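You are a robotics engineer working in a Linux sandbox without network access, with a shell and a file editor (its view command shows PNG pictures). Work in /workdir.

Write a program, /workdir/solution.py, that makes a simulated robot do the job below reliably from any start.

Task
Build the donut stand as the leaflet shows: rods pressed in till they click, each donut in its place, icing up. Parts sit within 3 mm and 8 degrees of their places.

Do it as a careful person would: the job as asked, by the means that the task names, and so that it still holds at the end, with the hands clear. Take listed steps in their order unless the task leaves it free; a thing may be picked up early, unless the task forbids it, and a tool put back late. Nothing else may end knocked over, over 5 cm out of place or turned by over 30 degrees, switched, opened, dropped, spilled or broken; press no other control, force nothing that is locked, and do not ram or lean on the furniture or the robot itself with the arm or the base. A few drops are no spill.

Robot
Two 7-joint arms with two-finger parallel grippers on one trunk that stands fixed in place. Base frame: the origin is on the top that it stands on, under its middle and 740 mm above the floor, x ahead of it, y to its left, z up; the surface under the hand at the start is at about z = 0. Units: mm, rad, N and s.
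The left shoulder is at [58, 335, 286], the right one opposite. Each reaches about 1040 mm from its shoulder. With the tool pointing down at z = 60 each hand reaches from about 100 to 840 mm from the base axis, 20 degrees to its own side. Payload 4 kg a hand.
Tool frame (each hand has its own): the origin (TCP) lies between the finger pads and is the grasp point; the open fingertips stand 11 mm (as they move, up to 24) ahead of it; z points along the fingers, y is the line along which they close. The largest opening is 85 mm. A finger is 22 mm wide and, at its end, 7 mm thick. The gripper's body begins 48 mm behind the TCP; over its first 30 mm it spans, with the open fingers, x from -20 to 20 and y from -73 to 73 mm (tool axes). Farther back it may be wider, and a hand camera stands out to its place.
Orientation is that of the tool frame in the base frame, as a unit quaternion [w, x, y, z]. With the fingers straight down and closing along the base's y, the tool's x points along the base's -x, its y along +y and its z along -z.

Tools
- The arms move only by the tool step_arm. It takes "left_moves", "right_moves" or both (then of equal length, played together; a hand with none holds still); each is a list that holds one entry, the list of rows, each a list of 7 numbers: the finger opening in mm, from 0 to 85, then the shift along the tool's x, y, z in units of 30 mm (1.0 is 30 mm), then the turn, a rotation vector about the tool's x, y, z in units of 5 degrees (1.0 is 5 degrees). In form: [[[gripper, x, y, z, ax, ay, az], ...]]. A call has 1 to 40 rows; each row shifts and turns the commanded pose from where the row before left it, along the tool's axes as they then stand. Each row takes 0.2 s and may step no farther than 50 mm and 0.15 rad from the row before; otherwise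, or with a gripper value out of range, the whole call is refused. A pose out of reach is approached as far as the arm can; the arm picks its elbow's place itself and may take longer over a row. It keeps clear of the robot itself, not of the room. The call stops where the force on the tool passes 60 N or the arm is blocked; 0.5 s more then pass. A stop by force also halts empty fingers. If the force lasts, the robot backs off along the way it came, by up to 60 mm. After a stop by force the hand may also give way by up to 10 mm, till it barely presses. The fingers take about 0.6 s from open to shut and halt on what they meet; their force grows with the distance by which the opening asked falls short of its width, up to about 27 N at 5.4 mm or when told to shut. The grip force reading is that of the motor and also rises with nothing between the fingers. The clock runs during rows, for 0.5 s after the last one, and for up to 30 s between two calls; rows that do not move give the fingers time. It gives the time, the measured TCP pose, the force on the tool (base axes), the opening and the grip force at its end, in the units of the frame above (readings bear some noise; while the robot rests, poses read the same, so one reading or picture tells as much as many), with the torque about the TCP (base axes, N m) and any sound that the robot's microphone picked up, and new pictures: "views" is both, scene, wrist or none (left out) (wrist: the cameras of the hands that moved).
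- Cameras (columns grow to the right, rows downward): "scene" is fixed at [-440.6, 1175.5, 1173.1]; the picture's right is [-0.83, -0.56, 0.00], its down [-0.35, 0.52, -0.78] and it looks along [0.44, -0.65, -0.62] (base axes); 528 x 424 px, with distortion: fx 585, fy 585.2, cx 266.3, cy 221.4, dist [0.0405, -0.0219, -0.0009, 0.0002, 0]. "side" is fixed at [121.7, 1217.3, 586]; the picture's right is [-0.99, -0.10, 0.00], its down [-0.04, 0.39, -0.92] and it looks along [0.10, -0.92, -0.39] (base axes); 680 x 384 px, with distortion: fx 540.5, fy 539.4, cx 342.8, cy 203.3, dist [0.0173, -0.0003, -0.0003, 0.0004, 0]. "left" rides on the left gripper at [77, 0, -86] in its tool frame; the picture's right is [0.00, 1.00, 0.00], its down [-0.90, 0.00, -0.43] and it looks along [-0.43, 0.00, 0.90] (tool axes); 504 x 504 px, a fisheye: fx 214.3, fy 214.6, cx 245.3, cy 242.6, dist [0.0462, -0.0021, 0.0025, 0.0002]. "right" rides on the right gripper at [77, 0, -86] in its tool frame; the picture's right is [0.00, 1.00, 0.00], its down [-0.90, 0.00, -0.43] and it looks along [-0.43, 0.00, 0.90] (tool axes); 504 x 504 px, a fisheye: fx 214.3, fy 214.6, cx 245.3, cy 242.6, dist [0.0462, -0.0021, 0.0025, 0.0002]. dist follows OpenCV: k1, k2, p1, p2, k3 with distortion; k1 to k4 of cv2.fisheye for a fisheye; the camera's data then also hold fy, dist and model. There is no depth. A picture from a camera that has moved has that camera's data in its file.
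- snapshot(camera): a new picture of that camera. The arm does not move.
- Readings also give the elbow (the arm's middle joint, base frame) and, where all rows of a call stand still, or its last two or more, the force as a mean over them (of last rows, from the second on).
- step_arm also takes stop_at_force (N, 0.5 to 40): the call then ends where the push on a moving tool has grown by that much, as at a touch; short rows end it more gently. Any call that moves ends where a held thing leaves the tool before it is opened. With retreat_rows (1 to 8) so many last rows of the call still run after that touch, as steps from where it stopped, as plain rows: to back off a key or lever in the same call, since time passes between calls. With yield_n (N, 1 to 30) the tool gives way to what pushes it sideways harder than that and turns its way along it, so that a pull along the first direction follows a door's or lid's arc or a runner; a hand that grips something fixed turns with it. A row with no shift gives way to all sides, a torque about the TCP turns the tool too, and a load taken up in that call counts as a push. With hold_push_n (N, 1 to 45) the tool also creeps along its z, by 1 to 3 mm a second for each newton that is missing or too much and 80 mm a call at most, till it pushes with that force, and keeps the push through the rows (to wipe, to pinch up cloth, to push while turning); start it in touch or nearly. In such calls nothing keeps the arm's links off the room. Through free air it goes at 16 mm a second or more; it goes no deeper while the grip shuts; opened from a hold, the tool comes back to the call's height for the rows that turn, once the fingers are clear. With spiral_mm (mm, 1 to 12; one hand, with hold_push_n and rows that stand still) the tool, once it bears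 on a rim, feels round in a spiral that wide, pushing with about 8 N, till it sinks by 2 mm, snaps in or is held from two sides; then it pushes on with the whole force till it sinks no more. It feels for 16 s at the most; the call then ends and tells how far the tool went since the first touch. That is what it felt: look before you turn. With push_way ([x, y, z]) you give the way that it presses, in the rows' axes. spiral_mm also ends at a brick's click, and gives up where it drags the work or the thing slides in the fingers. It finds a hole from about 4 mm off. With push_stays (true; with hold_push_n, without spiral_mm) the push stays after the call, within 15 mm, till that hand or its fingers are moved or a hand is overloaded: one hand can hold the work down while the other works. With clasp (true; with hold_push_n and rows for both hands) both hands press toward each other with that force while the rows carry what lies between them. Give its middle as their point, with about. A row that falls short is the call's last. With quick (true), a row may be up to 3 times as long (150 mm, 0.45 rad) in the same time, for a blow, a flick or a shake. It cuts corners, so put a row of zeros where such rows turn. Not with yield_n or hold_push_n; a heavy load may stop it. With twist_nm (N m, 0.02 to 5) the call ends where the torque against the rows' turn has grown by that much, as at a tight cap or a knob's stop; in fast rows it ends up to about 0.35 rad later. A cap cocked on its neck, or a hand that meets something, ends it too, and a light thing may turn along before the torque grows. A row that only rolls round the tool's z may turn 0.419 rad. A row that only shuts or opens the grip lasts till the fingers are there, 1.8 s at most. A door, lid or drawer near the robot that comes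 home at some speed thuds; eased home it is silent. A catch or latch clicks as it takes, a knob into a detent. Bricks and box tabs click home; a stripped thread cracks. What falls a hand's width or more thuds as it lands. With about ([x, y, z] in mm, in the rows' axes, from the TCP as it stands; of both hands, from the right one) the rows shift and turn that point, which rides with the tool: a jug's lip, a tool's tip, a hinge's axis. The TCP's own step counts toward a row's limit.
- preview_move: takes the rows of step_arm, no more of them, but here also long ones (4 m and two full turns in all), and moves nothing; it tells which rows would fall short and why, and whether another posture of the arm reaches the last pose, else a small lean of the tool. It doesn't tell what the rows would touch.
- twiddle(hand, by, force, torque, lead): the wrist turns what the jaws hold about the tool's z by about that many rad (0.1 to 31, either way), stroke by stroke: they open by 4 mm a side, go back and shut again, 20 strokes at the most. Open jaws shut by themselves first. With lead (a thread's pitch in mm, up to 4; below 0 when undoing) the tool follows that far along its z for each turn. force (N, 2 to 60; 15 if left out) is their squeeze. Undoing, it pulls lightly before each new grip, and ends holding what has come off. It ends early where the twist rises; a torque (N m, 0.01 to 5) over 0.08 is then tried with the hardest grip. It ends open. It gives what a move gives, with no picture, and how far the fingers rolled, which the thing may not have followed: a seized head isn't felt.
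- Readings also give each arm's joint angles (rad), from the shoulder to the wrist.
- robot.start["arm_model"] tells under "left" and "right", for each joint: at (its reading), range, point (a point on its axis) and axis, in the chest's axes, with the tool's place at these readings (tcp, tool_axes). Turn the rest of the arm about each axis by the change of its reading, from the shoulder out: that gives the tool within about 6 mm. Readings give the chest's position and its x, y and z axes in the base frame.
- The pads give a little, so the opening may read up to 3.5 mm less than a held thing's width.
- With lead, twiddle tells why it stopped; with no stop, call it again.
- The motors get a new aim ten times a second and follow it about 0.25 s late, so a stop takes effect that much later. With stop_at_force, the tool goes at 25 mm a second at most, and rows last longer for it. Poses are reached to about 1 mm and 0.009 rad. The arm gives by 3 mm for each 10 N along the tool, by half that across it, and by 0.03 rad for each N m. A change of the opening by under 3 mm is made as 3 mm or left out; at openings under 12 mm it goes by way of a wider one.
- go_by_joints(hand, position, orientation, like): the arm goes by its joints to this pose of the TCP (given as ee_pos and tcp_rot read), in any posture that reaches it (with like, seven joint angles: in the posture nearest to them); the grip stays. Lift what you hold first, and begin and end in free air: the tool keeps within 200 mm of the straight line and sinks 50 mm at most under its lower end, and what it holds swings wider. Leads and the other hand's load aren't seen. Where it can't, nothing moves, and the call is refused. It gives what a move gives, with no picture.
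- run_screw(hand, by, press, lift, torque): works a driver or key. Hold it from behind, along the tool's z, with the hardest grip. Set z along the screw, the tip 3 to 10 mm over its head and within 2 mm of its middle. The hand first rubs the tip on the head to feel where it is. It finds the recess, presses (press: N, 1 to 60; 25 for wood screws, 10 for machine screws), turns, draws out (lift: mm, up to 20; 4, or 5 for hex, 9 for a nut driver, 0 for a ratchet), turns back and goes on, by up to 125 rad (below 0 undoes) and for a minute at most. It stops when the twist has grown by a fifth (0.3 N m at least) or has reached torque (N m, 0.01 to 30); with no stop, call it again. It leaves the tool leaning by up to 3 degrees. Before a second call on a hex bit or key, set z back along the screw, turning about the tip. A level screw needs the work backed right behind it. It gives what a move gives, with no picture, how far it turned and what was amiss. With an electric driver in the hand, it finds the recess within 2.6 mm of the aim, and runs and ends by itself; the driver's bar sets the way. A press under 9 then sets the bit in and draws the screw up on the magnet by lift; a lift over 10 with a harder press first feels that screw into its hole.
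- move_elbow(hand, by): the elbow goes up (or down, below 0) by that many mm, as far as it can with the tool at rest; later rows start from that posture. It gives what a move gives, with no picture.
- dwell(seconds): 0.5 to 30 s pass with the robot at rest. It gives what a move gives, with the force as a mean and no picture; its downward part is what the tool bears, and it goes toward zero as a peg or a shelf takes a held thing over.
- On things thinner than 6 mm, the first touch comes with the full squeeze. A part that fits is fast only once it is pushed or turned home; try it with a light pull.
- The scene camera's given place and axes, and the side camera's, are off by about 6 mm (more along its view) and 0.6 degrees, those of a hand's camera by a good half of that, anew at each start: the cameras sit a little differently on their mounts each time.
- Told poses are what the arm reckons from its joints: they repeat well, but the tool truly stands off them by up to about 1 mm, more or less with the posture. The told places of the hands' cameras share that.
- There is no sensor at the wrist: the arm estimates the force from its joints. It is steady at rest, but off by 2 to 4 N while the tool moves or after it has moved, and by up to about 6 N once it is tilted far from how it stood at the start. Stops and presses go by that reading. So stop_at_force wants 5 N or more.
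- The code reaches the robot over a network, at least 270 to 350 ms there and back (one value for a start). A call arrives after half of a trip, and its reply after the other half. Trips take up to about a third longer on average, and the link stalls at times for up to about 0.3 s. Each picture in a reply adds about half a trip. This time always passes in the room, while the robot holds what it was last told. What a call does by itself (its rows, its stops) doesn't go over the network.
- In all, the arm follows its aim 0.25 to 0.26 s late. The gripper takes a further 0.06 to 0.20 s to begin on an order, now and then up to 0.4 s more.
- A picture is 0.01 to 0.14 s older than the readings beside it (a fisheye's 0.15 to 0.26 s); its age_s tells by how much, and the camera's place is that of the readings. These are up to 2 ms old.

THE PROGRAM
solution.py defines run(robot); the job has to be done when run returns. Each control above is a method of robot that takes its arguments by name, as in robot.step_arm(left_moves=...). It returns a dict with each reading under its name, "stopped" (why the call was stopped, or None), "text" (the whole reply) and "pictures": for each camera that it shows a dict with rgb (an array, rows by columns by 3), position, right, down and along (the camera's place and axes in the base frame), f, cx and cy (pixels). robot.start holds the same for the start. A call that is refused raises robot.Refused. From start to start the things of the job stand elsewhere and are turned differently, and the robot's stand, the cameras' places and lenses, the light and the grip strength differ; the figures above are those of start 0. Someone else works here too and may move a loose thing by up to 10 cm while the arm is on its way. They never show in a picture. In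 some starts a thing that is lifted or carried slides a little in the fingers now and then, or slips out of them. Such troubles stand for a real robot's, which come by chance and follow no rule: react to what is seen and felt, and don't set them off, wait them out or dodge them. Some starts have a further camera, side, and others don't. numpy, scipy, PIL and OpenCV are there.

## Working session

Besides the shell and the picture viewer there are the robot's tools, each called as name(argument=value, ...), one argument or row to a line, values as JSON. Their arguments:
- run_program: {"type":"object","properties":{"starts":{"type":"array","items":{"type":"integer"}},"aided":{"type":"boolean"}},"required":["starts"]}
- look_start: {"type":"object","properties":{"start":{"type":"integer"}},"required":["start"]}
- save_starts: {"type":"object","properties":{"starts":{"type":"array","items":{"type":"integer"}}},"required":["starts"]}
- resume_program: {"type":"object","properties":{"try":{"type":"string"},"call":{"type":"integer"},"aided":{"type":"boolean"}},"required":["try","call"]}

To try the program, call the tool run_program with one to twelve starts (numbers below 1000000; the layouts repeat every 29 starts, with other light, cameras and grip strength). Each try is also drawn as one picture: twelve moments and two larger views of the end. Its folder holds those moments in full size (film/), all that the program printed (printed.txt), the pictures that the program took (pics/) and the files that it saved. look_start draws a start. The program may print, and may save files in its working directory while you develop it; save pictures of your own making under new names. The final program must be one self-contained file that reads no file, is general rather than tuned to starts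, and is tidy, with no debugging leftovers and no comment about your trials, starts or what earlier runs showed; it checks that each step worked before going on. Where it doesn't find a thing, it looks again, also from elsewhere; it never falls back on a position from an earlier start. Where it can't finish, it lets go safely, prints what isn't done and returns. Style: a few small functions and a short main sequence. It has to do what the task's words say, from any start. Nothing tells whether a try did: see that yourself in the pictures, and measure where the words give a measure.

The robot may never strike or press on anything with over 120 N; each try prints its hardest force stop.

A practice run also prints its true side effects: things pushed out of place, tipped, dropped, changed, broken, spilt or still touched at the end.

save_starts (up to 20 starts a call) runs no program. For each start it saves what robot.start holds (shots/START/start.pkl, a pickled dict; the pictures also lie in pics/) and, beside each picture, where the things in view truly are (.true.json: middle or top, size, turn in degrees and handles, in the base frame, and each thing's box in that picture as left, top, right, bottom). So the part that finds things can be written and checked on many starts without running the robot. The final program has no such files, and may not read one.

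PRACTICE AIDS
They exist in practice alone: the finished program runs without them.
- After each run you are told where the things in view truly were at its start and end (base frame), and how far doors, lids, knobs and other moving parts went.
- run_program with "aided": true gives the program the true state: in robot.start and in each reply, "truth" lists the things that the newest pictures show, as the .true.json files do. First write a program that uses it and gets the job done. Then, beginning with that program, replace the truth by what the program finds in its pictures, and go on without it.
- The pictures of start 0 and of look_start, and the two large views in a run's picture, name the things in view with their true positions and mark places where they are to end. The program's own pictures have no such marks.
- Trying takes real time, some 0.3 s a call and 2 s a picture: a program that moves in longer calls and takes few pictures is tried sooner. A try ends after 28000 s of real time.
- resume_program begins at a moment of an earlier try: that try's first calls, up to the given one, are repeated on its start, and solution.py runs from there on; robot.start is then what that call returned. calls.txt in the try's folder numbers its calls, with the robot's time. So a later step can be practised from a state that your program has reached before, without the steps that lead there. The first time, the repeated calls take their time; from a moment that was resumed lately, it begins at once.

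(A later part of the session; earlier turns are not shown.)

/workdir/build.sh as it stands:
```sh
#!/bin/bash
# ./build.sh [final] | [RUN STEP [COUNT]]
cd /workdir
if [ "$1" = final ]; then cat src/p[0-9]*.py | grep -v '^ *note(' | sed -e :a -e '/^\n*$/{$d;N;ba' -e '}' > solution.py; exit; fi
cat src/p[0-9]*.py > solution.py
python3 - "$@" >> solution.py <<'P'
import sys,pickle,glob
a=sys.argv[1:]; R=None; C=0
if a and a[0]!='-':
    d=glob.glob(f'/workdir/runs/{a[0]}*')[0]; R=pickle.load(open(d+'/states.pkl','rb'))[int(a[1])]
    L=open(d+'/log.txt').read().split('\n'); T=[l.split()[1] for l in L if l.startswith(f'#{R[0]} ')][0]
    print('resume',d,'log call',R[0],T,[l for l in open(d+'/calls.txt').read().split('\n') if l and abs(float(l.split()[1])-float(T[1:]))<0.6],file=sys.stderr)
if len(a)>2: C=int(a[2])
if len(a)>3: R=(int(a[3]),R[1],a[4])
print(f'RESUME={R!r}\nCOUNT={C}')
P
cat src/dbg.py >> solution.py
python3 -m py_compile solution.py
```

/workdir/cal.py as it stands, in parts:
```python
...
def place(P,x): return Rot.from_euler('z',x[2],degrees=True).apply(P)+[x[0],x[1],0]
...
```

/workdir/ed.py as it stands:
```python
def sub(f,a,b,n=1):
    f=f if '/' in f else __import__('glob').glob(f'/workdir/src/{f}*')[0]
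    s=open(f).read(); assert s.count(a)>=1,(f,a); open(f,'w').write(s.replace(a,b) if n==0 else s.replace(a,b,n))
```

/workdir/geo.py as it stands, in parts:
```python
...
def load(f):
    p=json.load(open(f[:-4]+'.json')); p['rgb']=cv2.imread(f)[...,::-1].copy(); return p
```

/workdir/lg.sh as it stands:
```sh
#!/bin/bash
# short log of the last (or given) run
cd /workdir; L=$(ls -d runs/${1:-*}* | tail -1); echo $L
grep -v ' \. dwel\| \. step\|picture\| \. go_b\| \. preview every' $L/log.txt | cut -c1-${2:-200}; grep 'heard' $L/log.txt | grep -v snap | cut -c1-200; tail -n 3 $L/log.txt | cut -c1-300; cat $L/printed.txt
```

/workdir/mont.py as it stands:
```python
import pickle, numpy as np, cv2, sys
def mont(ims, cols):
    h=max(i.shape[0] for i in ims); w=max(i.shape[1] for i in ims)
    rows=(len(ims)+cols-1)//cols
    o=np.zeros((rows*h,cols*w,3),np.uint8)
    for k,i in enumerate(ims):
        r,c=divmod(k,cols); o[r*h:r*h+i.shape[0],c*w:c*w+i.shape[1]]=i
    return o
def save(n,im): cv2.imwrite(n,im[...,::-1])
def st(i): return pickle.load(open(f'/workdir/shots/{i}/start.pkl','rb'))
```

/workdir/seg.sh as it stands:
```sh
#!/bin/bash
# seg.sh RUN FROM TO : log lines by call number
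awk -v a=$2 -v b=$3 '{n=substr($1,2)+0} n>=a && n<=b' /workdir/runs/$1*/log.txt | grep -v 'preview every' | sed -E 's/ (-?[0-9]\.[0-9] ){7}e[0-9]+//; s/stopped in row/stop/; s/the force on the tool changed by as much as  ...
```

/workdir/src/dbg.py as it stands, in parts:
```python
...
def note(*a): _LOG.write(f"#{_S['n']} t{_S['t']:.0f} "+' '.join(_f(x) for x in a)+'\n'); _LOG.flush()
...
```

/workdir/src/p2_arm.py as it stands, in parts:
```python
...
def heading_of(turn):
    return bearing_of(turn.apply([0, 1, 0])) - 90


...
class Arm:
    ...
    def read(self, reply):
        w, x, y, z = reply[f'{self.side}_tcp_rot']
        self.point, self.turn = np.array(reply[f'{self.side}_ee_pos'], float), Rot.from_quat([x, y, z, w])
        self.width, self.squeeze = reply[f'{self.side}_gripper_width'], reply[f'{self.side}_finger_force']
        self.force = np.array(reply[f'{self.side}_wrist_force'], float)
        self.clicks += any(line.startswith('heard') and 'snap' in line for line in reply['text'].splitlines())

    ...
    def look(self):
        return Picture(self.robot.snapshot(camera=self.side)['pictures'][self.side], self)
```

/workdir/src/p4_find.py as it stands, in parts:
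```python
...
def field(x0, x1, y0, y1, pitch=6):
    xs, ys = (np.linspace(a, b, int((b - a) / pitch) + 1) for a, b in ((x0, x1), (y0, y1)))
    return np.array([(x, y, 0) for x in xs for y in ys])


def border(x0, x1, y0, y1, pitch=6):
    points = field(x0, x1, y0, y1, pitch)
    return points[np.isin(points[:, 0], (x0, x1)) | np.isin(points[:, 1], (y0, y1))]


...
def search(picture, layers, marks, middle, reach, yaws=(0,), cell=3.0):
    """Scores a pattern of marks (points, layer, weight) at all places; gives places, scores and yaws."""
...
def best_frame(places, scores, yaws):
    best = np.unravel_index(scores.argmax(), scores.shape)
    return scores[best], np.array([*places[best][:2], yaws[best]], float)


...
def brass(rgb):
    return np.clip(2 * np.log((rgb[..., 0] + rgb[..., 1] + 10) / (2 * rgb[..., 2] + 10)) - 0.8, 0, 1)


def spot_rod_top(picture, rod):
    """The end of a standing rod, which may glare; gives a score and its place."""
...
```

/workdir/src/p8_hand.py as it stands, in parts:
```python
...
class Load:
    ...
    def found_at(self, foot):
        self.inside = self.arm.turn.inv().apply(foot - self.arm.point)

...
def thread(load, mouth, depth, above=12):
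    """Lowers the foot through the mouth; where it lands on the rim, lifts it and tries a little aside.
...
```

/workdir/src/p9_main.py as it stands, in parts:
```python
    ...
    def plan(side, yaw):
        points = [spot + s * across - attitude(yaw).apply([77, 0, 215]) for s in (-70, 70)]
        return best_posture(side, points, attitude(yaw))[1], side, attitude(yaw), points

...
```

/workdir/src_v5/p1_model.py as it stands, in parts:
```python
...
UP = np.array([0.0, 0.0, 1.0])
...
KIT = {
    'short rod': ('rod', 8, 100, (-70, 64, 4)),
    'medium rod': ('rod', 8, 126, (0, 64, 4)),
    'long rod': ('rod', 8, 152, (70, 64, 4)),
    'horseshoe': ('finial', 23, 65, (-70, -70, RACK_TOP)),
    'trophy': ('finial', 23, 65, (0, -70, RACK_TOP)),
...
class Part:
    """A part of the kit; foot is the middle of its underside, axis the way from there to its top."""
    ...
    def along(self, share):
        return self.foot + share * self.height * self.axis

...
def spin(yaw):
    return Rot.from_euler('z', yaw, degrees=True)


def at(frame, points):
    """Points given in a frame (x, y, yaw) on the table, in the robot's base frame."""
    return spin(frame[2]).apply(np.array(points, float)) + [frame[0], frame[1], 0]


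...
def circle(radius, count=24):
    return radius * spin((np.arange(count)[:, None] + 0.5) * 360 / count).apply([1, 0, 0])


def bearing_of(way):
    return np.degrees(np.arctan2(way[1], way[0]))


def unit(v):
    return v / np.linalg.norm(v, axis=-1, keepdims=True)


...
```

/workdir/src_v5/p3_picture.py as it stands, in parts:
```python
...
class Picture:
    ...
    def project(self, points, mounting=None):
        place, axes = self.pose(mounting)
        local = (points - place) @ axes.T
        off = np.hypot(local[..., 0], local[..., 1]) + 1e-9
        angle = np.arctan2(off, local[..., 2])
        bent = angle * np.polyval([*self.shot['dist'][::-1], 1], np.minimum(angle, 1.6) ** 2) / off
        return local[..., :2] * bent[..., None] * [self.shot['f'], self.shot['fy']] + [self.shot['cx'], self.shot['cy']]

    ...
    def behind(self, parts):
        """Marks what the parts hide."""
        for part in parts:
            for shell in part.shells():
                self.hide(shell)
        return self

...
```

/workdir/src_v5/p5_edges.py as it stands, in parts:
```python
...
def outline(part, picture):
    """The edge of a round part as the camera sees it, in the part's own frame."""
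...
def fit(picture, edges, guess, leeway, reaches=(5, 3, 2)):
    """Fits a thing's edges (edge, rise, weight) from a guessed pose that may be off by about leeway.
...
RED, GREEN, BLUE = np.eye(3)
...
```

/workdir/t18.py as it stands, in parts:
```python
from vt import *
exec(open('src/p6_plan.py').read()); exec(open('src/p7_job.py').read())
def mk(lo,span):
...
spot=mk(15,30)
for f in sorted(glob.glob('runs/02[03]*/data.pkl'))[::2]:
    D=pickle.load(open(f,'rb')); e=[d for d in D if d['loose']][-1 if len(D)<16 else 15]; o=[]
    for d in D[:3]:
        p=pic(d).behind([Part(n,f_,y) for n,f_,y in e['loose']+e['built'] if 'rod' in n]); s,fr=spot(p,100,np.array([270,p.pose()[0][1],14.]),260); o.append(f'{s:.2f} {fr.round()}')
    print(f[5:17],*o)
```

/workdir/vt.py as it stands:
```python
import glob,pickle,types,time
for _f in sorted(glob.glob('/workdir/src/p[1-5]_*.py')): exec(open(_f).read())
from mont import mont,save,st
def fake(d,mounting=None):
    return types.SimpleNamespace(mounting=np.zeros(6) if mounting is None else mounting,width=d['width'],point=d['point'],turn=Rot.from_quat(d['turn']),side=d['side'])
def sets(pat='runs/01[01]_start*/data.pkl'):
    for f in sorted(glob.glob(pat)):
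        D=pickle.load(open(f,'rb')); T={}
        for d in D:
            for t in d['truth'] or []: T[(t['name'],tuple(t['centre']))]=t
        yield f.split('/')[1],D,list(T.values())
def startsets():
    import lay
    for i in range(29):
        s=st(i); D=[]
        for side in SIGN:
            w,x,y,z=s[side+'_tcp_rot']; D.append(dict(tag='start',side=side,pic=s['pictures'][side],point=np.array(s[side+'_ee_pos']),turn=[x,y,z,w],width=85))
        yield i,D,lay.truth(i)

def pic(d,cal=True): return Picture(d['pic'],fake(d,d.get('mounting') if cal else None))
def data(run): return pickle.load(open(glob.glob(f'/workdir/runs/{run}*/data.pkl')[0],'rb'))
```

```bash
cd /workdir && ./lg.sh 035 170 | head -40
```

```text
runs/035_start12
#118 t0 STEP 1 long rod middle
#126 t316 again base 0.76 [0.00 0.00 0.00]
#126 t316 again rack 1.25 [3.00 3.00 0.00]
#126 t316 stock [293.22 -249.07 249.75] 19
#126 t316 fallen 0.76 [432.00 194.28 129.00]
#133 t333 lies [0.64 0.57] [480.18 131.54 4.01] [383.52 255.30 4.00] 157.03
#133 t333 take long rod right 55 8 0 0.77
#147 t368 grip 8.10 30.90 [0.00 0.00 -0.40]
#150 t374 set 20 0.89
#155 t387 rack [0.17 1.77 -0.17 -0.04] 0.93
#157 t395 touch [0.43 -0.39 -1.87] [-1.20 -1.40 3.00]
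#159 t396 foot [0.00 0.00 0.00] 0.00
#161 t401 tried [0.00 0.00 0.00] [-0.51 -0.16 3.10] 17 [-2.00 -1.90 5.40]
#164 t405 tried [0.00 0.00 0.00] [0.09 0.14 3.10] 17 [-0.70 -0.80 1.70]
#167 t410 tried [-1.30 0.00 0.00] [-1.41 0.14 3.20] 17 [-2.20 -0.50 3.70]
#170 t414 tried [1.30 0.00 0.00] [0.89 -0.15 3.10] 17 [-0.70 -0.90 3.80]
#173 t419 tried [0.00 -1.30 0.00] [1.14 -0.72 2.99] 17 [-1.60 -1.30 2.10]
#176 t423 tried [0.00 1.30 0.00] [-0.17 1.16 4.11] 17 [-1.20 -1.30 2.60]
#179 t427 tried [-1.30 -1.30 0.00] [-1.75 -1.74 4.31] 17 [-0.40 -2.80 3.00]
#182 t432 tried [-1.30 1.30 0.00] [-1.27 1.26 4.21] 17 [-1.80 -1.20 2.70]
#185 t436 tried [1.30 -1.30 0.00] [1.59 -0.54 4.17] 17 [-1.00 -2.00 2.10]
#188 t441 tried [1.30 1.30 0.00] [1.18 0.65 4.10] 17 [-1.00 -2.50 2.90]
#191 t445 tried [-2.60 0.00 0.00] [-2.26 0.36 4.11] 17 [-1.10 -2.60 3.30]
#194 t450 tried [2.60 0.00 0.00] [3.39 0.12 3.72] 17 [-1.20 -0.80 0.80]
#197 t454 tried [-2.60 -1.30 0.00] [-2.46 -1.22 3.81] 17 [-0.50 -1.60 2.60]
#200 t459 tried [-2.60 1.30 0.00] [-2.72 1.57 3.90] 17 [-0.50 -3.20 1.40]
#203 t463 tried [2.60 -1.30 0.00] [3.14 -1.01 3.64] 17 [-0.20 -1.10 3.70]
#206 t468 tried [2.60 1.30 0.00] [3.18 1.90 3.80] 17 [-0.80 0.00 2.20]
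#209 t472 tried [0.00 -2.60 0.00] [-0.50 -2.62 3.50] 17 [0.00 -1.60 3.20]
#212 t476 tried [0.00 2.60 0.00] [0.28 2.77 3.10] 17 [-2.20 -2.00 4.40]
#215 t481 tried [-1.30 -2.60 0.00] [-1.40 -2.18 3.52] 17 [0.20 -0.90 2.80]
#218 t485 tried [-1.30 2.60 0.00] [-0.62 2.63 3.32] 17 [-1.80 -1.90 2.30]
#221 t490 tried [1.30 -2.60 0.00] [1.40 -2.44 3.25] 17 [-0.20 -0.60 3.70]
#224 t494 tried [1.30 2.60 0.00] [1.37 2.66 3.05] 17 [-0.80 -2.00 3.00]
#225 t495 TROUBLE it does not go in
#227 t498 set 20 0.89
#232 t502 rack [0.02 0.01 0.02 -0.00] 0.93
#234 t510 touch [0.23 -0.36 -0.19] [-0.40 -2.00 2.60]
#236 t512 foot [-6.59 0.95 -0.00] 0.33
```

```bash
cd /workdir && ./lg.sh 035 170 | sed -n '41,200p' | grep -v tried | head -40; cat > t19.py <<'E'
from vt import *
from PIL import Image
import sys
D=data(sys.argv[1]); ims=[]
for n in map(int,sys.argv[2].split(',')):
    d=[d for d in D if d['n']==n][0]; P=pic(d)
    hole=at(d['rack'],[float(sys.argv[3]),64,20]); spot=at(d['rack'],[float(sys.argv[3])+16,64,24])
    u,v=P.project(spot).astype(int); h=45; sc=6
    im=cv2.resize((255*(d['pic']['rgb'][v-h:v+h,u-h:u+h]/255.)**0.7).astype(np.uint8),None,fx=sc,fy=sc,interpolation=cv2.INTER_CUBIC)
    for pts,c in ((hole+circle(4.5),(0,255,0)),(spot+circle(4),(255,0,0))):
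        for p in (P.project(pts)-[u-h-0.5,v-h-0.5])*sc: cv2.circle(im,tuple(p.astype(int).tolist()),1,c,-1)
    ims.append(im)
Image.fromarray(mont(ims,len(ims))).save('v/a.png')
E
python3 t19.py 035 159,236 70
```

```text
#288 t591 take long rod right 0 8 20 0.44
#294 t601 rack [0.26 -1.21 0.07 0.08] 0.99
#295 t601 lean 0.73 [-0.03 -15.00 0.00]
#301 t612 grip 0.00 25.20 [0.17 0.45 0.14]
#302 t614 TROUBLE the fingers missed it
#311 t639 again base 0.76 [3.00 0.00 0.00]
#311 t639 again rack 1.17 [3.00 3.00 0.00]
#311 t639 stock [293.67 -248.50 249.66] 19
#311 t639 fallen 0.89 [322.00 -378.43 84.00]
#319 t660 lies [0.44 0.43] [328.51 -438.41 88.67] [331.47 -310.81 28.83] 140.97
#319 t660 take long rod right 45 8 180 0.64
#332 t693 grip 7.50 31.30 [0.28 0.19 0.30]
#335 t698 set 20 0.52
#340 t706 rack [0.07 0.99 -0.08 -0.02] 0.97
#342 t714 touch [0.59 -1.34 3.85] [-0.10 -1.30 3.40]
#344 t715 foot [0.00 0.00 0.00] 0.00
#351 t730 take long rod right 0 8 20 0.44
#357 t742 rack [-0.14 -1.02 0.08 -0.10] 1.00
#358 t742 lean 0.74 [-0.03 -0.30 0.00]
#364 t753 grip 7.50 30.70 [-0.38 0.01 0.40]
#367 t758 set 0 0.37
#372 t769 base [-0.15 -0.04 -0.04 -0.15] 0.97
#375 t778 touch [-0.30 0.07 1.10] [-0.80 -1.40 3.80]
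#377 t779 foot [-0.45 -0.22 -0.00] 1.00
#383 t789 pressed [189.20 95.70 118.40] [-1.10 -4.50 16.20]
#387 t796  . step r 189.8 95.4 284.3 F -0.5 -1.5 0.2 w 37.70 0.10 1.3 0.3 -0.0 1.5 0.0 1.3 0.4 e682 
#388 t797  . step r 189.9 94.5 329.0 F -1.1 -0.7 -0.8 w 37.70 0.00 1.2 0.3 -0.0 1.4 0.0 1.4 0.4 e685 
#389 t806  . go_b r 150.2 -820.2 350.2 F 0.4 0.3 0.2 w 37.70 0.00 -1.4 0.5 0.1 1.1 -0.0 1.6 0.2 e664 
The long rod (middle): the fingers missed it.
The donut stand is built.
```

View /workdir/v/a.png

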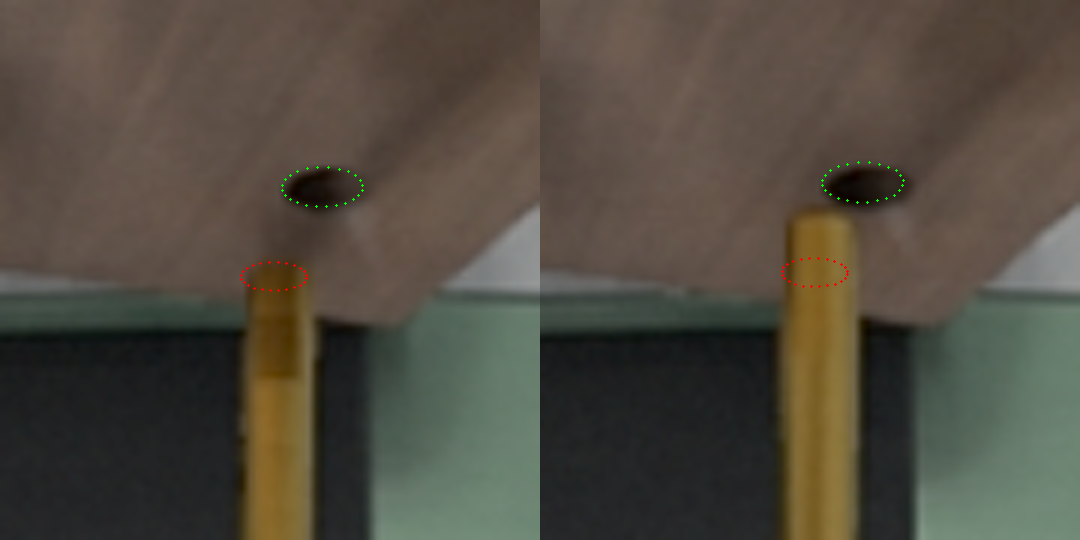

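```bash
cd /workdir && cat > t20.py <<'E'
from vt import *
D=data('035')
for n in (159,236,344):
    d=[d for d in D if d['n']==n][0]; P=pic(d); x,y,z=at(d['rack'],[86,64,24]); h=heading_of(Rot.from_quat(d['turn']))
    for nm,rise in (('B',BLUE),('B-G/2',BLUE-GREEN/2),('B-G',BLUE-GREEN),('B-R/2',BLUE-RED/2)):
        pose,share=fit(P,[(outline(Part('long rod',np.array([x,y,z])),P),rise,1)],[x,y,0,z],[6,6,.01,.01],(8,4,2))
        print(n,nm,spin(-h).apply(pose[[0,1,3]]-[x,y,z]).round(1),round(share,2))
E
python3 t20.py
```

```text
159 B [-0.7  0.2 -0. ] 0.54
159 B-G/2 [0.3 0.2 0. ] 0.12
159 B-G [0. 0. 0.] 0.0
159 B-R/2 [-0.9  0.6 -0. ] 0.54
236 B [-10.6  -0.   -0. ] 0.21
236 B-G/2 [-5.4 -0.1 -0. ] 0.21
236 B-G [-11.8   1.   -0. ] 1.0
236 B-R/2 [-9.5  0.2 -0. ] 0.17
344 B [-0.5 -0.3  0. ] 0.42
344 B-G/2 [0. 0. 0.] 0.0
344 B-G [0. 0. 0.] 0.0
344 B-R/2 [ 0.4 -0.7  0. ] 0.29
```

```bash
cd /workdir && python3 - <<'E'
from ed import sub
sub('p4','''def spot_rod_top(picture, rod):
    """The end of a standing rod, which may glare; gives a score and its place."""
''','''def spot_rod_end(picture, end, is_top):
    """An end of an upright rod, which may glare; gives a score and its place."""
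''')
sub('p4','''    tip, sight = circle(1, 16)[circle(1, 16)[:, 0] > 0], rod.along(1) - picture.pose()[0]
''','''    tip, out = circle(1, 16)[circle(1, 16)[:, 0] > 0], (end - picture.pose()[0]) * (1 if is_top else -1)
''')
sub('p4','''    score, frame = best_frame(*search(picture, layers, marks, rod.along(1), 22,
                                      bearing_of(sight) + np.arange(-30, 31, 10), 0.7))
    return score, np.array([*frame[:2], rod.along(1)[2]]) + unit(sight * [1, 1, 0])
''','''    score, frame = best_frame(*search(picture, layers, marks, end, 22, bearing_of(out) + np.arange(-30, 31, 10), 0.7))
    return score, np.array([*frame[:2], end[2]]) + unit(out * [1, 1, 0]) * is_top
''')
sub('p8',"spot_rod_top(picture, rod)","spot_rod_end(picture, rod.along(1), True)")
E
cat > t20.py <<'E'
from vt import *
from PIL import Image
D=data('035'); ims=[]
for n in (159,236,344):
    d=[d for d in D if d['n']==n][0]; P=pic(d); f=at(d['rack'],[86,64,24]); h=heading_of(Rot.from_quat(d['turn']))
    s,p=spot_rod_end(P,f,False); print(n,round(s,2),spin(-h).apply(p-f).round(1))
    pts,rgb,seen=P.plan(f,30,0.2); b=brass(rgb)
    for im in (np.clip(rgb*1.6,0,255).astype(np.uint8),np.dstack([b*255]*3).astype(np.uint8)):
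        im=np.ascontiguousarray(im); cv2.circle(im,tuple(((p-f)[:2]/0.2+150).astype(int).tolist()),20,(255,0,0),1); ims.append(im)
Image.fromarray(mont(ims[::2]+ims[1::2],3)).save('v/a.png')
E
python3 t20.py
```

```text
159 0.97 [-0.7  0.7  0. ]
236 0.95 [-12.6   0.7   0. ]
344 0.99 [ 0.7 -0.7  0. ]
```

View /workdir/v/a.png

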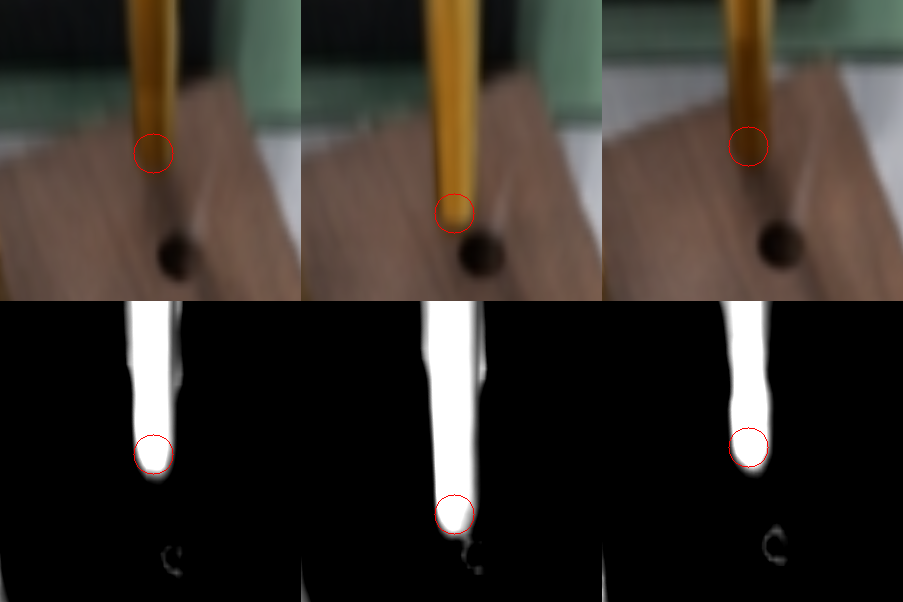

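```bash
cd /workdir && python3 - <<'E'
from ed import sub
sub('p8','''def measure_foot(load, rise):
    """Looks at a held rod's foot against the white base or the dark rack."""
    picture, (x, y, z) = load.arm.look(), load.foot()
    edge, leeway = outline(Part(load.part.name, load.foot()), picture), 6 if load.part.lying else 2
    pose, share = fit(picture, [(edge, rise, 1)], [x, y, 0, z], [leeway, leeway, 0.01, 0.01], (leeway + 2, 4, 2))
''','''def follow_foot(load):
    """A rod that was picked up lying is held by the pads' corners, and swings a little at each touch."""
    score, foot = spot_rod_end(load.arm.look(), load.foot(), False)
    note('follow', score, spin(-heading_of(load.arm.turn)).apply(foot - load.foot()))
    if score > 0.6:
        load.found_at(foot)


def measure_foot(load):
    """Looks at a held rod's foot against the white base."""
    picture, (x, y, z) = load.arm.look(), load.foot()
    pose, share = fit(picture, [(outline(Part(load.part.name, load.foot()), picture), BLUE, 1)], [x, y, 0, z],
                      [2, 2, 0.01, 0.01], (4, 2))
''')
sub('p8','    measure_foot(load, BLUE)\n','    measure_foot(load)\n')
sub('p9','''        measure_foot(load, -GREEN)
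''','')
sub('p8','''        spot = mouth + spin(heading_of(arm.facing)).apply(offset)
''','''        if load.part.lying and load.part.kind == 'rod':
            follow_foot(load)
        spot = mouth + spin(heading_of(arm.facing)).apply(offset)
''')
sub('p9',"thread(load, home.foot + 13 * UP, 17 if home.home else 13)","thread(load, home.foot + 16 * UP, 20 if home.home else 16)")
E
./build.sh 030_start12 1 1 118 right
```

```text
resume /workdir/runs/030_start12 log call 102 t265 ['101 264.8 s step_arm']
```

resume_program(
  try="030_start12",
  call=118,
)

```text
start 12: the program ran to its end; ended at 732 s after 177 calls; force stops 0; side effects: none; picture: runs/036_start12/film.png
truly, at the start (base frame, mm): marble base middle [173.0, 93.0, 12.0], turned -86.0 degrees; oak disc middle [319.0, -179.0, 26.0], turned -110.0 degrees; strawberry ring donut middle [316.0, 472.0, 18.0], turned -127.0 degrees; vanilla ring donut middle [395.0, 474.0, 18.0], turned -80.0 degrees; chocolate ring donut middle [237.0, 469.0, 18.0], turned -33.0 degrees; horseshoe finial middle [252.0, -159.0, 52.0], turned -110.0 degrees; oak disc middle [293.0, -249.0, 26.0], turned -110.0 degrees; chocolate ring donut middle [239.0, 390.0, 18.0], turned 155.0 degrees; strawberry ring donut middle [318.0, 393.0, 18.0], turned -158.0 degrees; vanilla ring donut middle [397.0, 395.0, 18.0], turned -111.0 degrees; strawberry ring donut middle [320.0, 314.0, 18.0], turned -64.0 degrees; trophy finial middle [227.0, -225.0, 51.0], turned -110.0 degrees; oak disc middle [267.0, -320.0, 26.0], turned -110.0 degrees; vanilla ring donut middle [399.0, 316.0, 18.0], turned 124.0 degrees; chocolate ring donut middle [241.0, 312.0, 18.0], turned 171.0 degrees; rose finial middle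 [203.0, -291.0, 51.0], turned -110.0 degrees
truly, at the end (base frame, mm): marble base middle [173.0, 93.0, 12.0], turned -86.0 degrees; oak disc middle [319.0, -179.0, 26.0], turned -110.0 degrees; strawberry ring donut middle [316.0, 472.0, 18.0], turned -127.0 degrees; vanilla ring donut middle [395.0, 474.0, 18.0], turned -80.0 degrees; chocolate ring donut middle [237.0, 469.0, 18.0], turned -33.0 degrees; horseshoe finial middle [252.0, -159.0, 52.0], turned -110.0 degrees; oak disc middle [293.0, -249.0, 26.0], turned -110.0 degrees; chocolate ring donut middle [239.0, 390.0, 18.0], turned 155.0 degrees; strawberry ring donut middle [318.0, 393.0, 18.0], turned -158.0 degrees; vanilla ring donut middle [397.0, 395.0, 18.0], turned -111.0 degrees; strawberry ring donut middle [320.0, 314.0, 18.0], turned -64.0 degrees; trophy finial middle [227.0, -225.0, 51.0], turned -110.0 degrees; oak disc middle [267.0, -320.0, 26.0], turned -110.0 degrees; vanilla ring donut middle [399.0, 316.0, 18.0], turned 124.0 degrees; chocolate ring donut middle [241.0, 312.0, 18.0], turned 171.0 degrees; rose finial middle [203.0, -291.0, 51.0], turned -110.0 degrees
The long rod (middle): it is not to be seen, or no hand has room at it.
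The long rod (middle): it is not in the rack.
The long rod (middle): the fingers missed it.
The long rod (middle): the fingers missed it.
The long rod (middle): the fingers missed it.
The long rod (middle): it is not in the rack.
Stopped: the long rod could not be built in. Not done: long rod (middle), short rod (right), disc (left), disc (middle), disc (right), strawberry (left), chocolate (middle), vanilla (right), vanilla (left), strawberry (middle), chocolate (right), chocolate (left), vanilla (middle), strawberry (middle), rose (right), horseshoe (left), trophy (middle), sign (slot)
```

```bash
cd /workdir && ./lg.sh 036 170 | head -40
```

```text
runs/036_start12
#118 t0 STEP 1 long rod middle
#126 t316 again base 0.77 [0.00 0.00 0.00]
#126 t316 again rack 1.25 [3.00 3.00 0.00]
#126 t316 stock [293.22 -249.07 249.75] 19
#126 t316 fallen 0.76 [432.00 193.89 129.00]
#133 t333 lies [0.62 0.58] [478.88 133.27 4.35] [382.37 256.94 4.34] 156.87
#133 t333 take long rod right 55 8 0 0.81
#147 t368 grip 7.50 30.60 [-0.90 0.70 -0.10]
#150 t373 set 20 0.89
#151 t382 TROUBLE it slipped out of the fingers
#152 t383 TROUBLE it is not to be seen, or no hand has room at it
#160 t406 again base 0.78 [3.00 0.00 0.00]
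#160 t406 again rack 1.23 [3.00 3.00 0.00]
#160 t406 stock [293.22 -249.07 249.75] 19
#160 t406 fallen 0.72 [306.00 -454.13 78.00]
#168 t427 lies [0.37 0.07] [304.42 -485.77 95.42] [330.38 -360.90 47.80] 136.14
#168 t427 take long rod right 0 8 200 0.44
#174 t438 rack [1.41 -0.28 0.02 -0.12] 0.97
#175 t438 lean 0.19 [-11.14 22.00 0.00]
#175 t438 TROUBLE it is not in the rack
#184 t465 again base 0.74 [0.00 0.00 0.00]
#184 t465 again rack 1.17 [0.00 0.00 -2.00]
#184 t465 stock [294.62 -249.36 249.77] 19
#184 t465 fallen 0.64 [306.00 -454.63 78.00]
#192 t485 lies [0.35 0.08] [303.91 -486.29 93.81] [330.73 -362.14 50.08] 134.34
#192 t485 take long rod right 0 8 20 0.44
#198 t502 rack [-1.04 0.60 -0.12 0.11] 0.99
#199 t502 lean 0.74 [-2.85 -15.00 0.00]
#205 t513 grip 0.00 25.70 [-0.37 -0.09 -0.64]
#206 t515 TROUBLE the fingers missed it
#215 t540 again base 0.71 [0.00 0.00 0.00]
#215 t540 again rack 1.17 [3.00 3.00 0.00]
#215 t540 stock [293.59 -248.76 249.65] 19
#215 t540 fallen 0.62 [306.00 -454.32 78.00]
#223 t561 lies [0.32 0.08] [303.94 -486.55 94.18] [330.76 -362.70 50.53] 134.02
#223 t561 take long rod right 0 8 20 0.44
#229 t578 rack [0.26 0.02 -0.00 0.01] 0.99
#230 t578 lean 0.76 [-4.22 -15.70 0.00]
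#236 t588 grip 0.00 25.20 [-0.07 -1.23 0.04]
```

```bash
cd /workdir && ./seg.sh 036 140 152; python3 - <<'E'
from vt import *
from PIL import Image
D=data('036'); print([(k,d['n']) for k,d in enumerate(D)])
ims=[d['pic']['rgb'] for d in D if d['n'] in (155,157,165,167,175,199)]
Image.fromarray(mont(ims,3)).save('v/a.png')
E
```

```text
#140 t355  . step r 427.9 198.6 97.1 F 0.3 -2.6 1.2 w 22.00 0.10 
#141 t356  . step r 427.6 198.5 82.9 F -0.6 -0.9 1.6 w 22.00 0.00 
#142 t358  . step r 427.8 199.2 67.6 F -1.0 -1.3 2.8 w 22.00 0.00 
#143 t360  . step r 427.6 198.0 35.9 F -0.6 -0.8 2.7 w 22.00 0.00 
#144 t363  . step r 427.1 198.5 25.9 F -2.0 -2.3 1.6 w 22.00 0.20 stop 13: force
#145 t364  . step r 426.0 199.2 26.8 F -1.7 -1.3 0.2 w 22.00 0.00 
#146 t366  . step r 426.2 199.2 27.0 F -1.5 -1.2 0.2 w 7.50 31.20 
#147 t368  . dwel r 426.2 199.2 27.0 F -1.6 -1.1 0.3 w 7.50 30.60 
#147 t368 grip 7.50 30.60 [-0.90 0.70 -0.10]
#148 t370  . step r 426.5 198.7 52.6 F -1.3 -2.9 0.9 w 7.50 31.50 
#149 t371  . step r 426.7 198.3 86.9 F -0.9 -1.7 0.0 w 7.50 30.80 
#150 t373  . step r 382.4 82.1 301.1 F 0.0 -0.8 -0.1 w 7.50 30.80 
#150 t373 set 20 0.89
#151 t382  . go_b r 334.8 -301.9 300.1 F -1.7 -0.6 2.3 w 0.00 25.10 heard: thud | stopped: the held thing left the tool
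#151 t382 TROUBLE it slipped out of the fingers
#152 t383  . step r 334.9 -301.9 300.1 F -1.6 -0.5 2.3 w 0.00 24.40 
#152 t383 TROUBLE it is not to be seen, or no hand has room at it
[(0, 121), (1, 123), (2, 126), (3, 130), (4, 132), (5, 155), (6, 157), (7, 160), (8, 165), (9, 167), (10, 174), (11, 175), (12, 179), (13, 181), (14, 184), (15, 189), (16, 191), (17, 198), (18, 199), (19, 210), (20, 212), (21, 215), (22, 220), (23, 222), (24, 229), (25, 230), (26, 241), (27, 243), (28, 246), (29, 251), (30, 253), (31, 260), (32, 261), (33, 272), (34, 274), (35, 277), (36, 282), (37, 284), (38, 291), (39, 292)]
```

View /workdir/v/a.png

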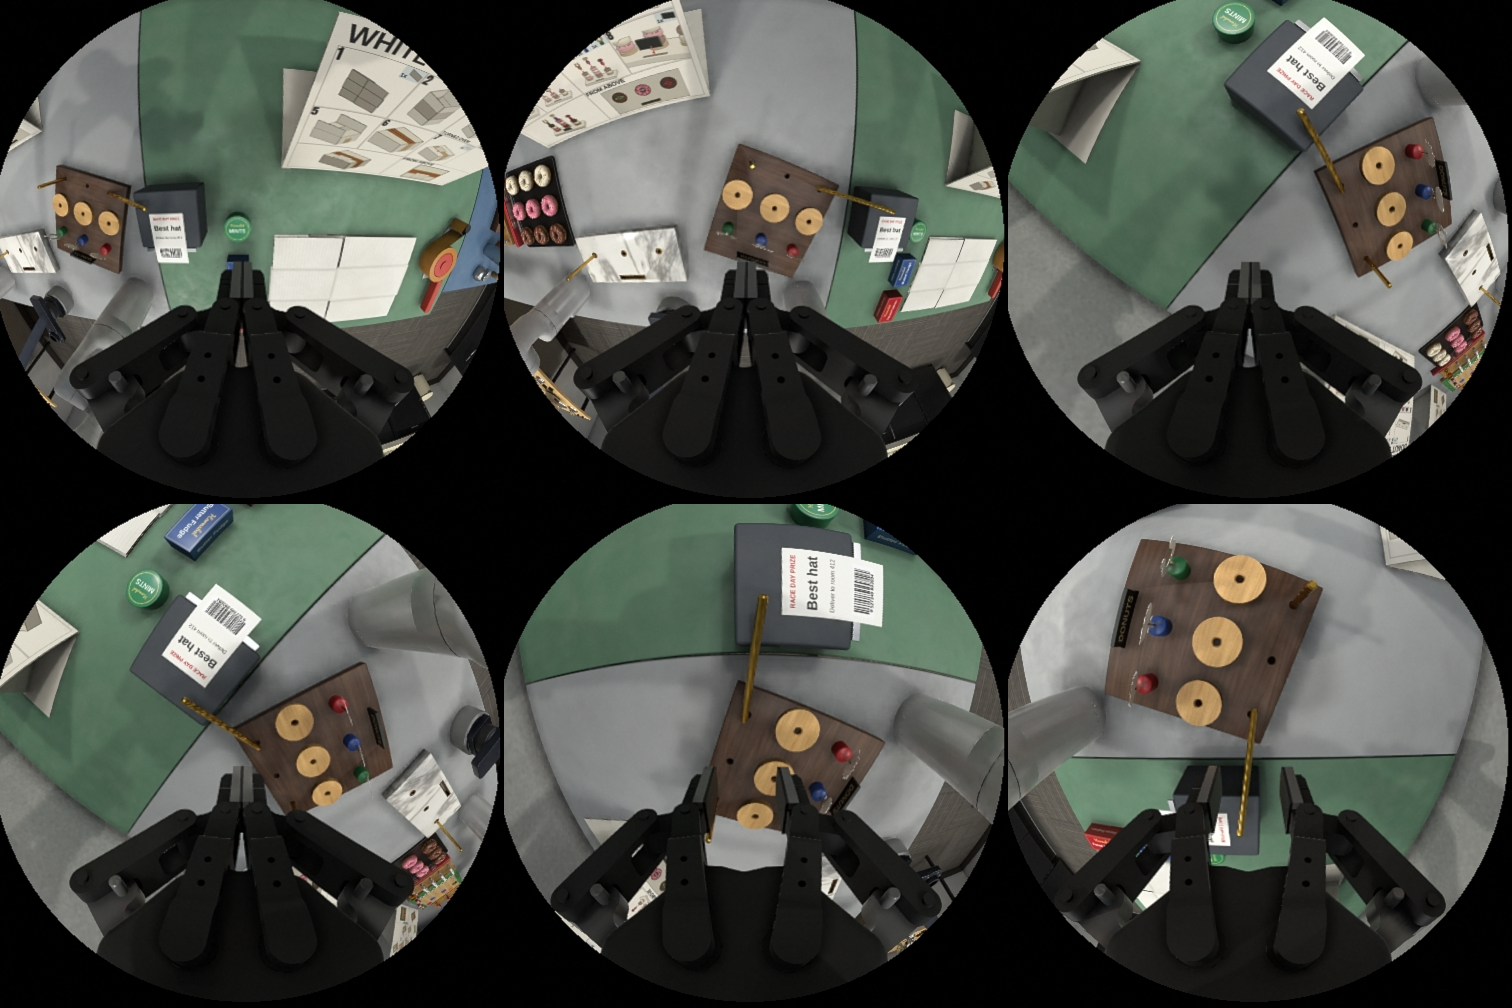

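```bash
cd /workdir && cat > t21.py <<'E'
from vt import *
import sys
exec(open('src/p6_plan.py').read()); exec(open('src/p7_job.py').read())
def meeting(cameras, points):
    across = [np.eye(3) - np.outer(sight, sight) for sight in unit(np.subtract(points, cameras))]
    return np.linalg.solve(sum(across), sum(plane @ camera for plane, camera in zip(across, cameras)))
def spot(picture, length, middle, reach, yaws=range(0, 180, 3), cell=2.0):
    def layers(rgb, seen):
        ratio=np.log((rgb[..., 0] + rgb[..., 1] + 10) / (2 * rgb[..., 2] + 10))
        return [np.where(seen, np.clip(ratio/0.7,0,1.2), 0.1)]
    rim = border(-length / 2 - 3, length / 2 + 3, -10, 10, 1)
    marks = [(field(1 - length / 2, length / 2 - 1, -2.5, 2.5, 1), 0, 1.0),(rim[abs(rim[:, 1]) == 10], 0, -1.0)]
    return best_frame(*search(picture, layers, marks, middle, reach, yaws, cell))
def ends(view,length,middle):
    def best(spans,*a):
        return max(((*spot(view,s,*a),s) for s in spans),key=lambda f:(f[0]-0.2)*f[2])
    _,fr,span=best(length*np.arange(0.7,1.7,0.08),middle,60)
    sc,fr,span=best(span+np.arange(-10,11,2),at(fr,[0,0,14]),10,fr[2]+np.arange(-3,3.1,0.5),0.8)
    return sc,at(fr,[[-span/2,0,14],[span/2,0,14]])
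def P(d,name): return pic(d).behind([Part(n,f,y) for n,f,y in d['loose']+d['built'] if n!=name])
for r,name,far,near in (('033','medium rod',(0,1,2),(3,4)),('034','long rod',(0,1,2),(3,4)),('034','long rod',(7,8,9),(10,11)),('036','long rod',(5,6,7),(8,9)),('036','long rod',(12,13,14),(15,16))):
    D=data(r); L=KIT[name][2]
    F=[spot(P(D[k],name),L,np.array([270,pic(D[k]).pose()[0][1],14.]),260) for k in far]; print(r,[f'{s:.2f} {f.round()}' for s,f in F])
    mid=at(max(F,key=lambda f:f[0])[1],[0,0,14]); t=time.time()
    V=[P(D[k],name) for k in near]; (s1,e1),(s2,e2)=[ends(v,L,mid) for v in V]
    if (e1[1]-e1[0])@(e2[1]-e2[0])<0: e2=e2[::-1]
    a,b=(meeting([v.pose()[0] for v in V],pts) for pts in zip(e1,e2)); print('   ',round(s1,2),round(s2,2),a.round(1),b.round(1),np.linalg.norm(a-b).round(1),round(time.time()-t,1))
for f in sorted(glob.glob('runs/02[03]*/data.pkl'))[::2]:
    D=pickle.load(open(f,'rb')); e=[d for d in D if d['loose']][-1 if len(D)<16 else 15]; o=[]
    for d in D[:3]:
        p=pic(d).behind([Part(n,f_,y) for n,f_,y in e['loose']+e['built']]); s,fr=spot(p,100,np.array([270,p.pose()[0][1],14.]),260); o.append(f'{s:.2f} {fr.round()}')
    print(f[5:17],*o)
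E
python3 t21.py
```

```text
033 ['0.42 [  42. -624.  177.]', '0.39 [298.  63.  42.]', '0.42 [312.  59.  39.]']
    0.56 0.57 [264.   21.9  26.9] [363.5 104.8  24.6] 129.5 2.7
034 ['0.22 [ 298. -361.  159.]', '0.35 [118.  58.  93.]', '0.51 [432. 194. 129.]']
    0.63 0.67 [479.7 132.9   1.6] [383.5 256.    1.5] 156.2 3.1
034 ['0.53 [ 320. -362.   81.]', '0.86 [ 322. -410.   84.]', '0.24 [120.  56.  93.]']
    1.05 1.0 [ 330.5 -439.3   89. ] [ 332.  -297.1   20.4] 157.9 2.9
036 ['0.50 [ 316. -362.   63.]', '1.00 [ 308. -450.   78.]', '0.24 [120.  52.  93.]']
    1.05 1.03 [ 315.7 -459.9  104.2] [ 333.8 -322.6   16.4] 164.0 3.0
036 ['0.50 [ 314. -364.   66.]', '1.01 [ 308. -449.   78.]', '0.24 [114. 118.  96.]']
    1.04 1.03 [ 315.8 -459.9  105. ] [ 334.3 -323.8   18.9] 162.1 2.9
020_start1/d 0.55 [ 402. -409.   90.] 0.56 [ 404. -460.   87.] 0.55 [420. 300.   0.]
020_start3/d 0.51 [ 224. -362.   90.] 0.75 [ 228. -360.   93.] 0.48 [418.  96.   0.]
020_start5/d 0.63 [ 284. -374.   90.] 0.44 [ 284. -378.   90.] 0.47 [418.  95.   0.]
020_start7/d 0.37 [  42. -673.    0.] 0.73 [304.  24.  72.] 0.19 [302.  18.  69.]
023_start10/ 0.35 [ 324. -384.   21.] 0.31 [210.  21. 114.] 0.73 [210.  -2. 114.]
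023_start12/ 0.33 [  42. -620.    0.] 0.40 [122.  60.  93.] 0.38 [124.  88.  93.]
023_start14/ 0.39 [ 326. -381.  174.] 0.79 [290.  41.  81.] 0.35 [288.  25.  84.]
023_start16/ 0.36 [  42. -669.    0.] 0.24 [ 224. -188.   12.] 0.66 [254.  76. 165.]
023_start18/ 0.29 [  42. -672.    3.] 0.32 [ 430. -320.   99.] 0.53 [142.  14.  90.]
```

```bash
cd /workdir && sed -i 's|np.clip(ratio/0.7,0,1.2)|np.clip((rgb[...,1]-rgb[...,2]-12)/30,0,1)|; s|(f\[0\]-0.2)\*f\[2\]|(f[0]-0.35)*f[2]|' t21.py && python3 t21.py
```

```text
033 ['0.15 [ 398. -822.   78.]', '0.58 [296.  63.  42.]', '0.85 [312.  59.  39.]']
    0.91 0.89 [264.4  22.4  27.2] [363.8 105.1  24.8] 129.4 2.4
034 ['0.14 [ 474. -881.   78.]', '0.12 [ 100. -414.    0.]', '0.81 [432. 194. 129.]']
    0.89 0.91 [478.6 133.7   3.4] [384.3 254.4   3.4] 153.1 2.8
034 ['0.43 [ 320. -364.   81.]', '0.99 [ 322. -394.   84.]', '0.14 [120.  56.  93.]']
    0.87 0.88 [ 330.4 -438.1   88.1] [ 332.5 -299.1   23.9] 153.2 2.8
036 ['0.43 [ 312. -368.   66.]', '0.87 [ 308. -448.   78.]', '0.14 [120.  52.  93.]']
    0.88 0.84 [ 315.7 -458.7  104.5] [ 334.6 -327.2   21.4] 156.8 2.7
036 ['0.38 [ 312. -368.   66.]', '0.78 [ 306. -455.   78.]', '0.12 [120.  62.  96.]']
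    0.86 0.77 [ 315.9 -459.   105.5] [ 334.8 -328.5   23.4] 155.4 2.9
020_start1/d 0.17 [ 402. -397.   90.] 0.20 [ 402. -460.   90.] 0.58 [436. 422.  90.]
020_start3/d 0.15 [ 278. -638.   12.] 0.23 [ 228. -362.   93.] 0.56 [420. 306.   3.]
020_start5/d 0.37 [ 282. -368.   90.] 0.26 [ 286. -384.   90.] 0.51 [462. 351.  90.]
020_start7/d 0.20 [ 402. -865.   78.] 0.32 [306.  28.  69.] 0.09 [300.  10.  69.]
023_start10/ 0.18 [ 252. -640.   90.] 0.16 [ 298. -173.    0.] 0.23 [206.   8. 114.]
023_start12/ 0.19 [ 254. -606.   87.] 0.16 [122.  60.  93.] 0.20 [124.  78.  93.]
023_start14/ 0.23 [ 406. -869.   78.] 0.33 [288.  35.  84.] 0.18 [288.  35.  84.]
023_start16/ 0.18 [ 402. -877.   78.] 0.19 [ 328. -174.  171.] 0.42 [254.  76. 165.]
023_start18/ 0.16 [ 252. -646.   90.] 0.19 [ 424. -338.   84.] 0.12 [142.  14.  93.]
```

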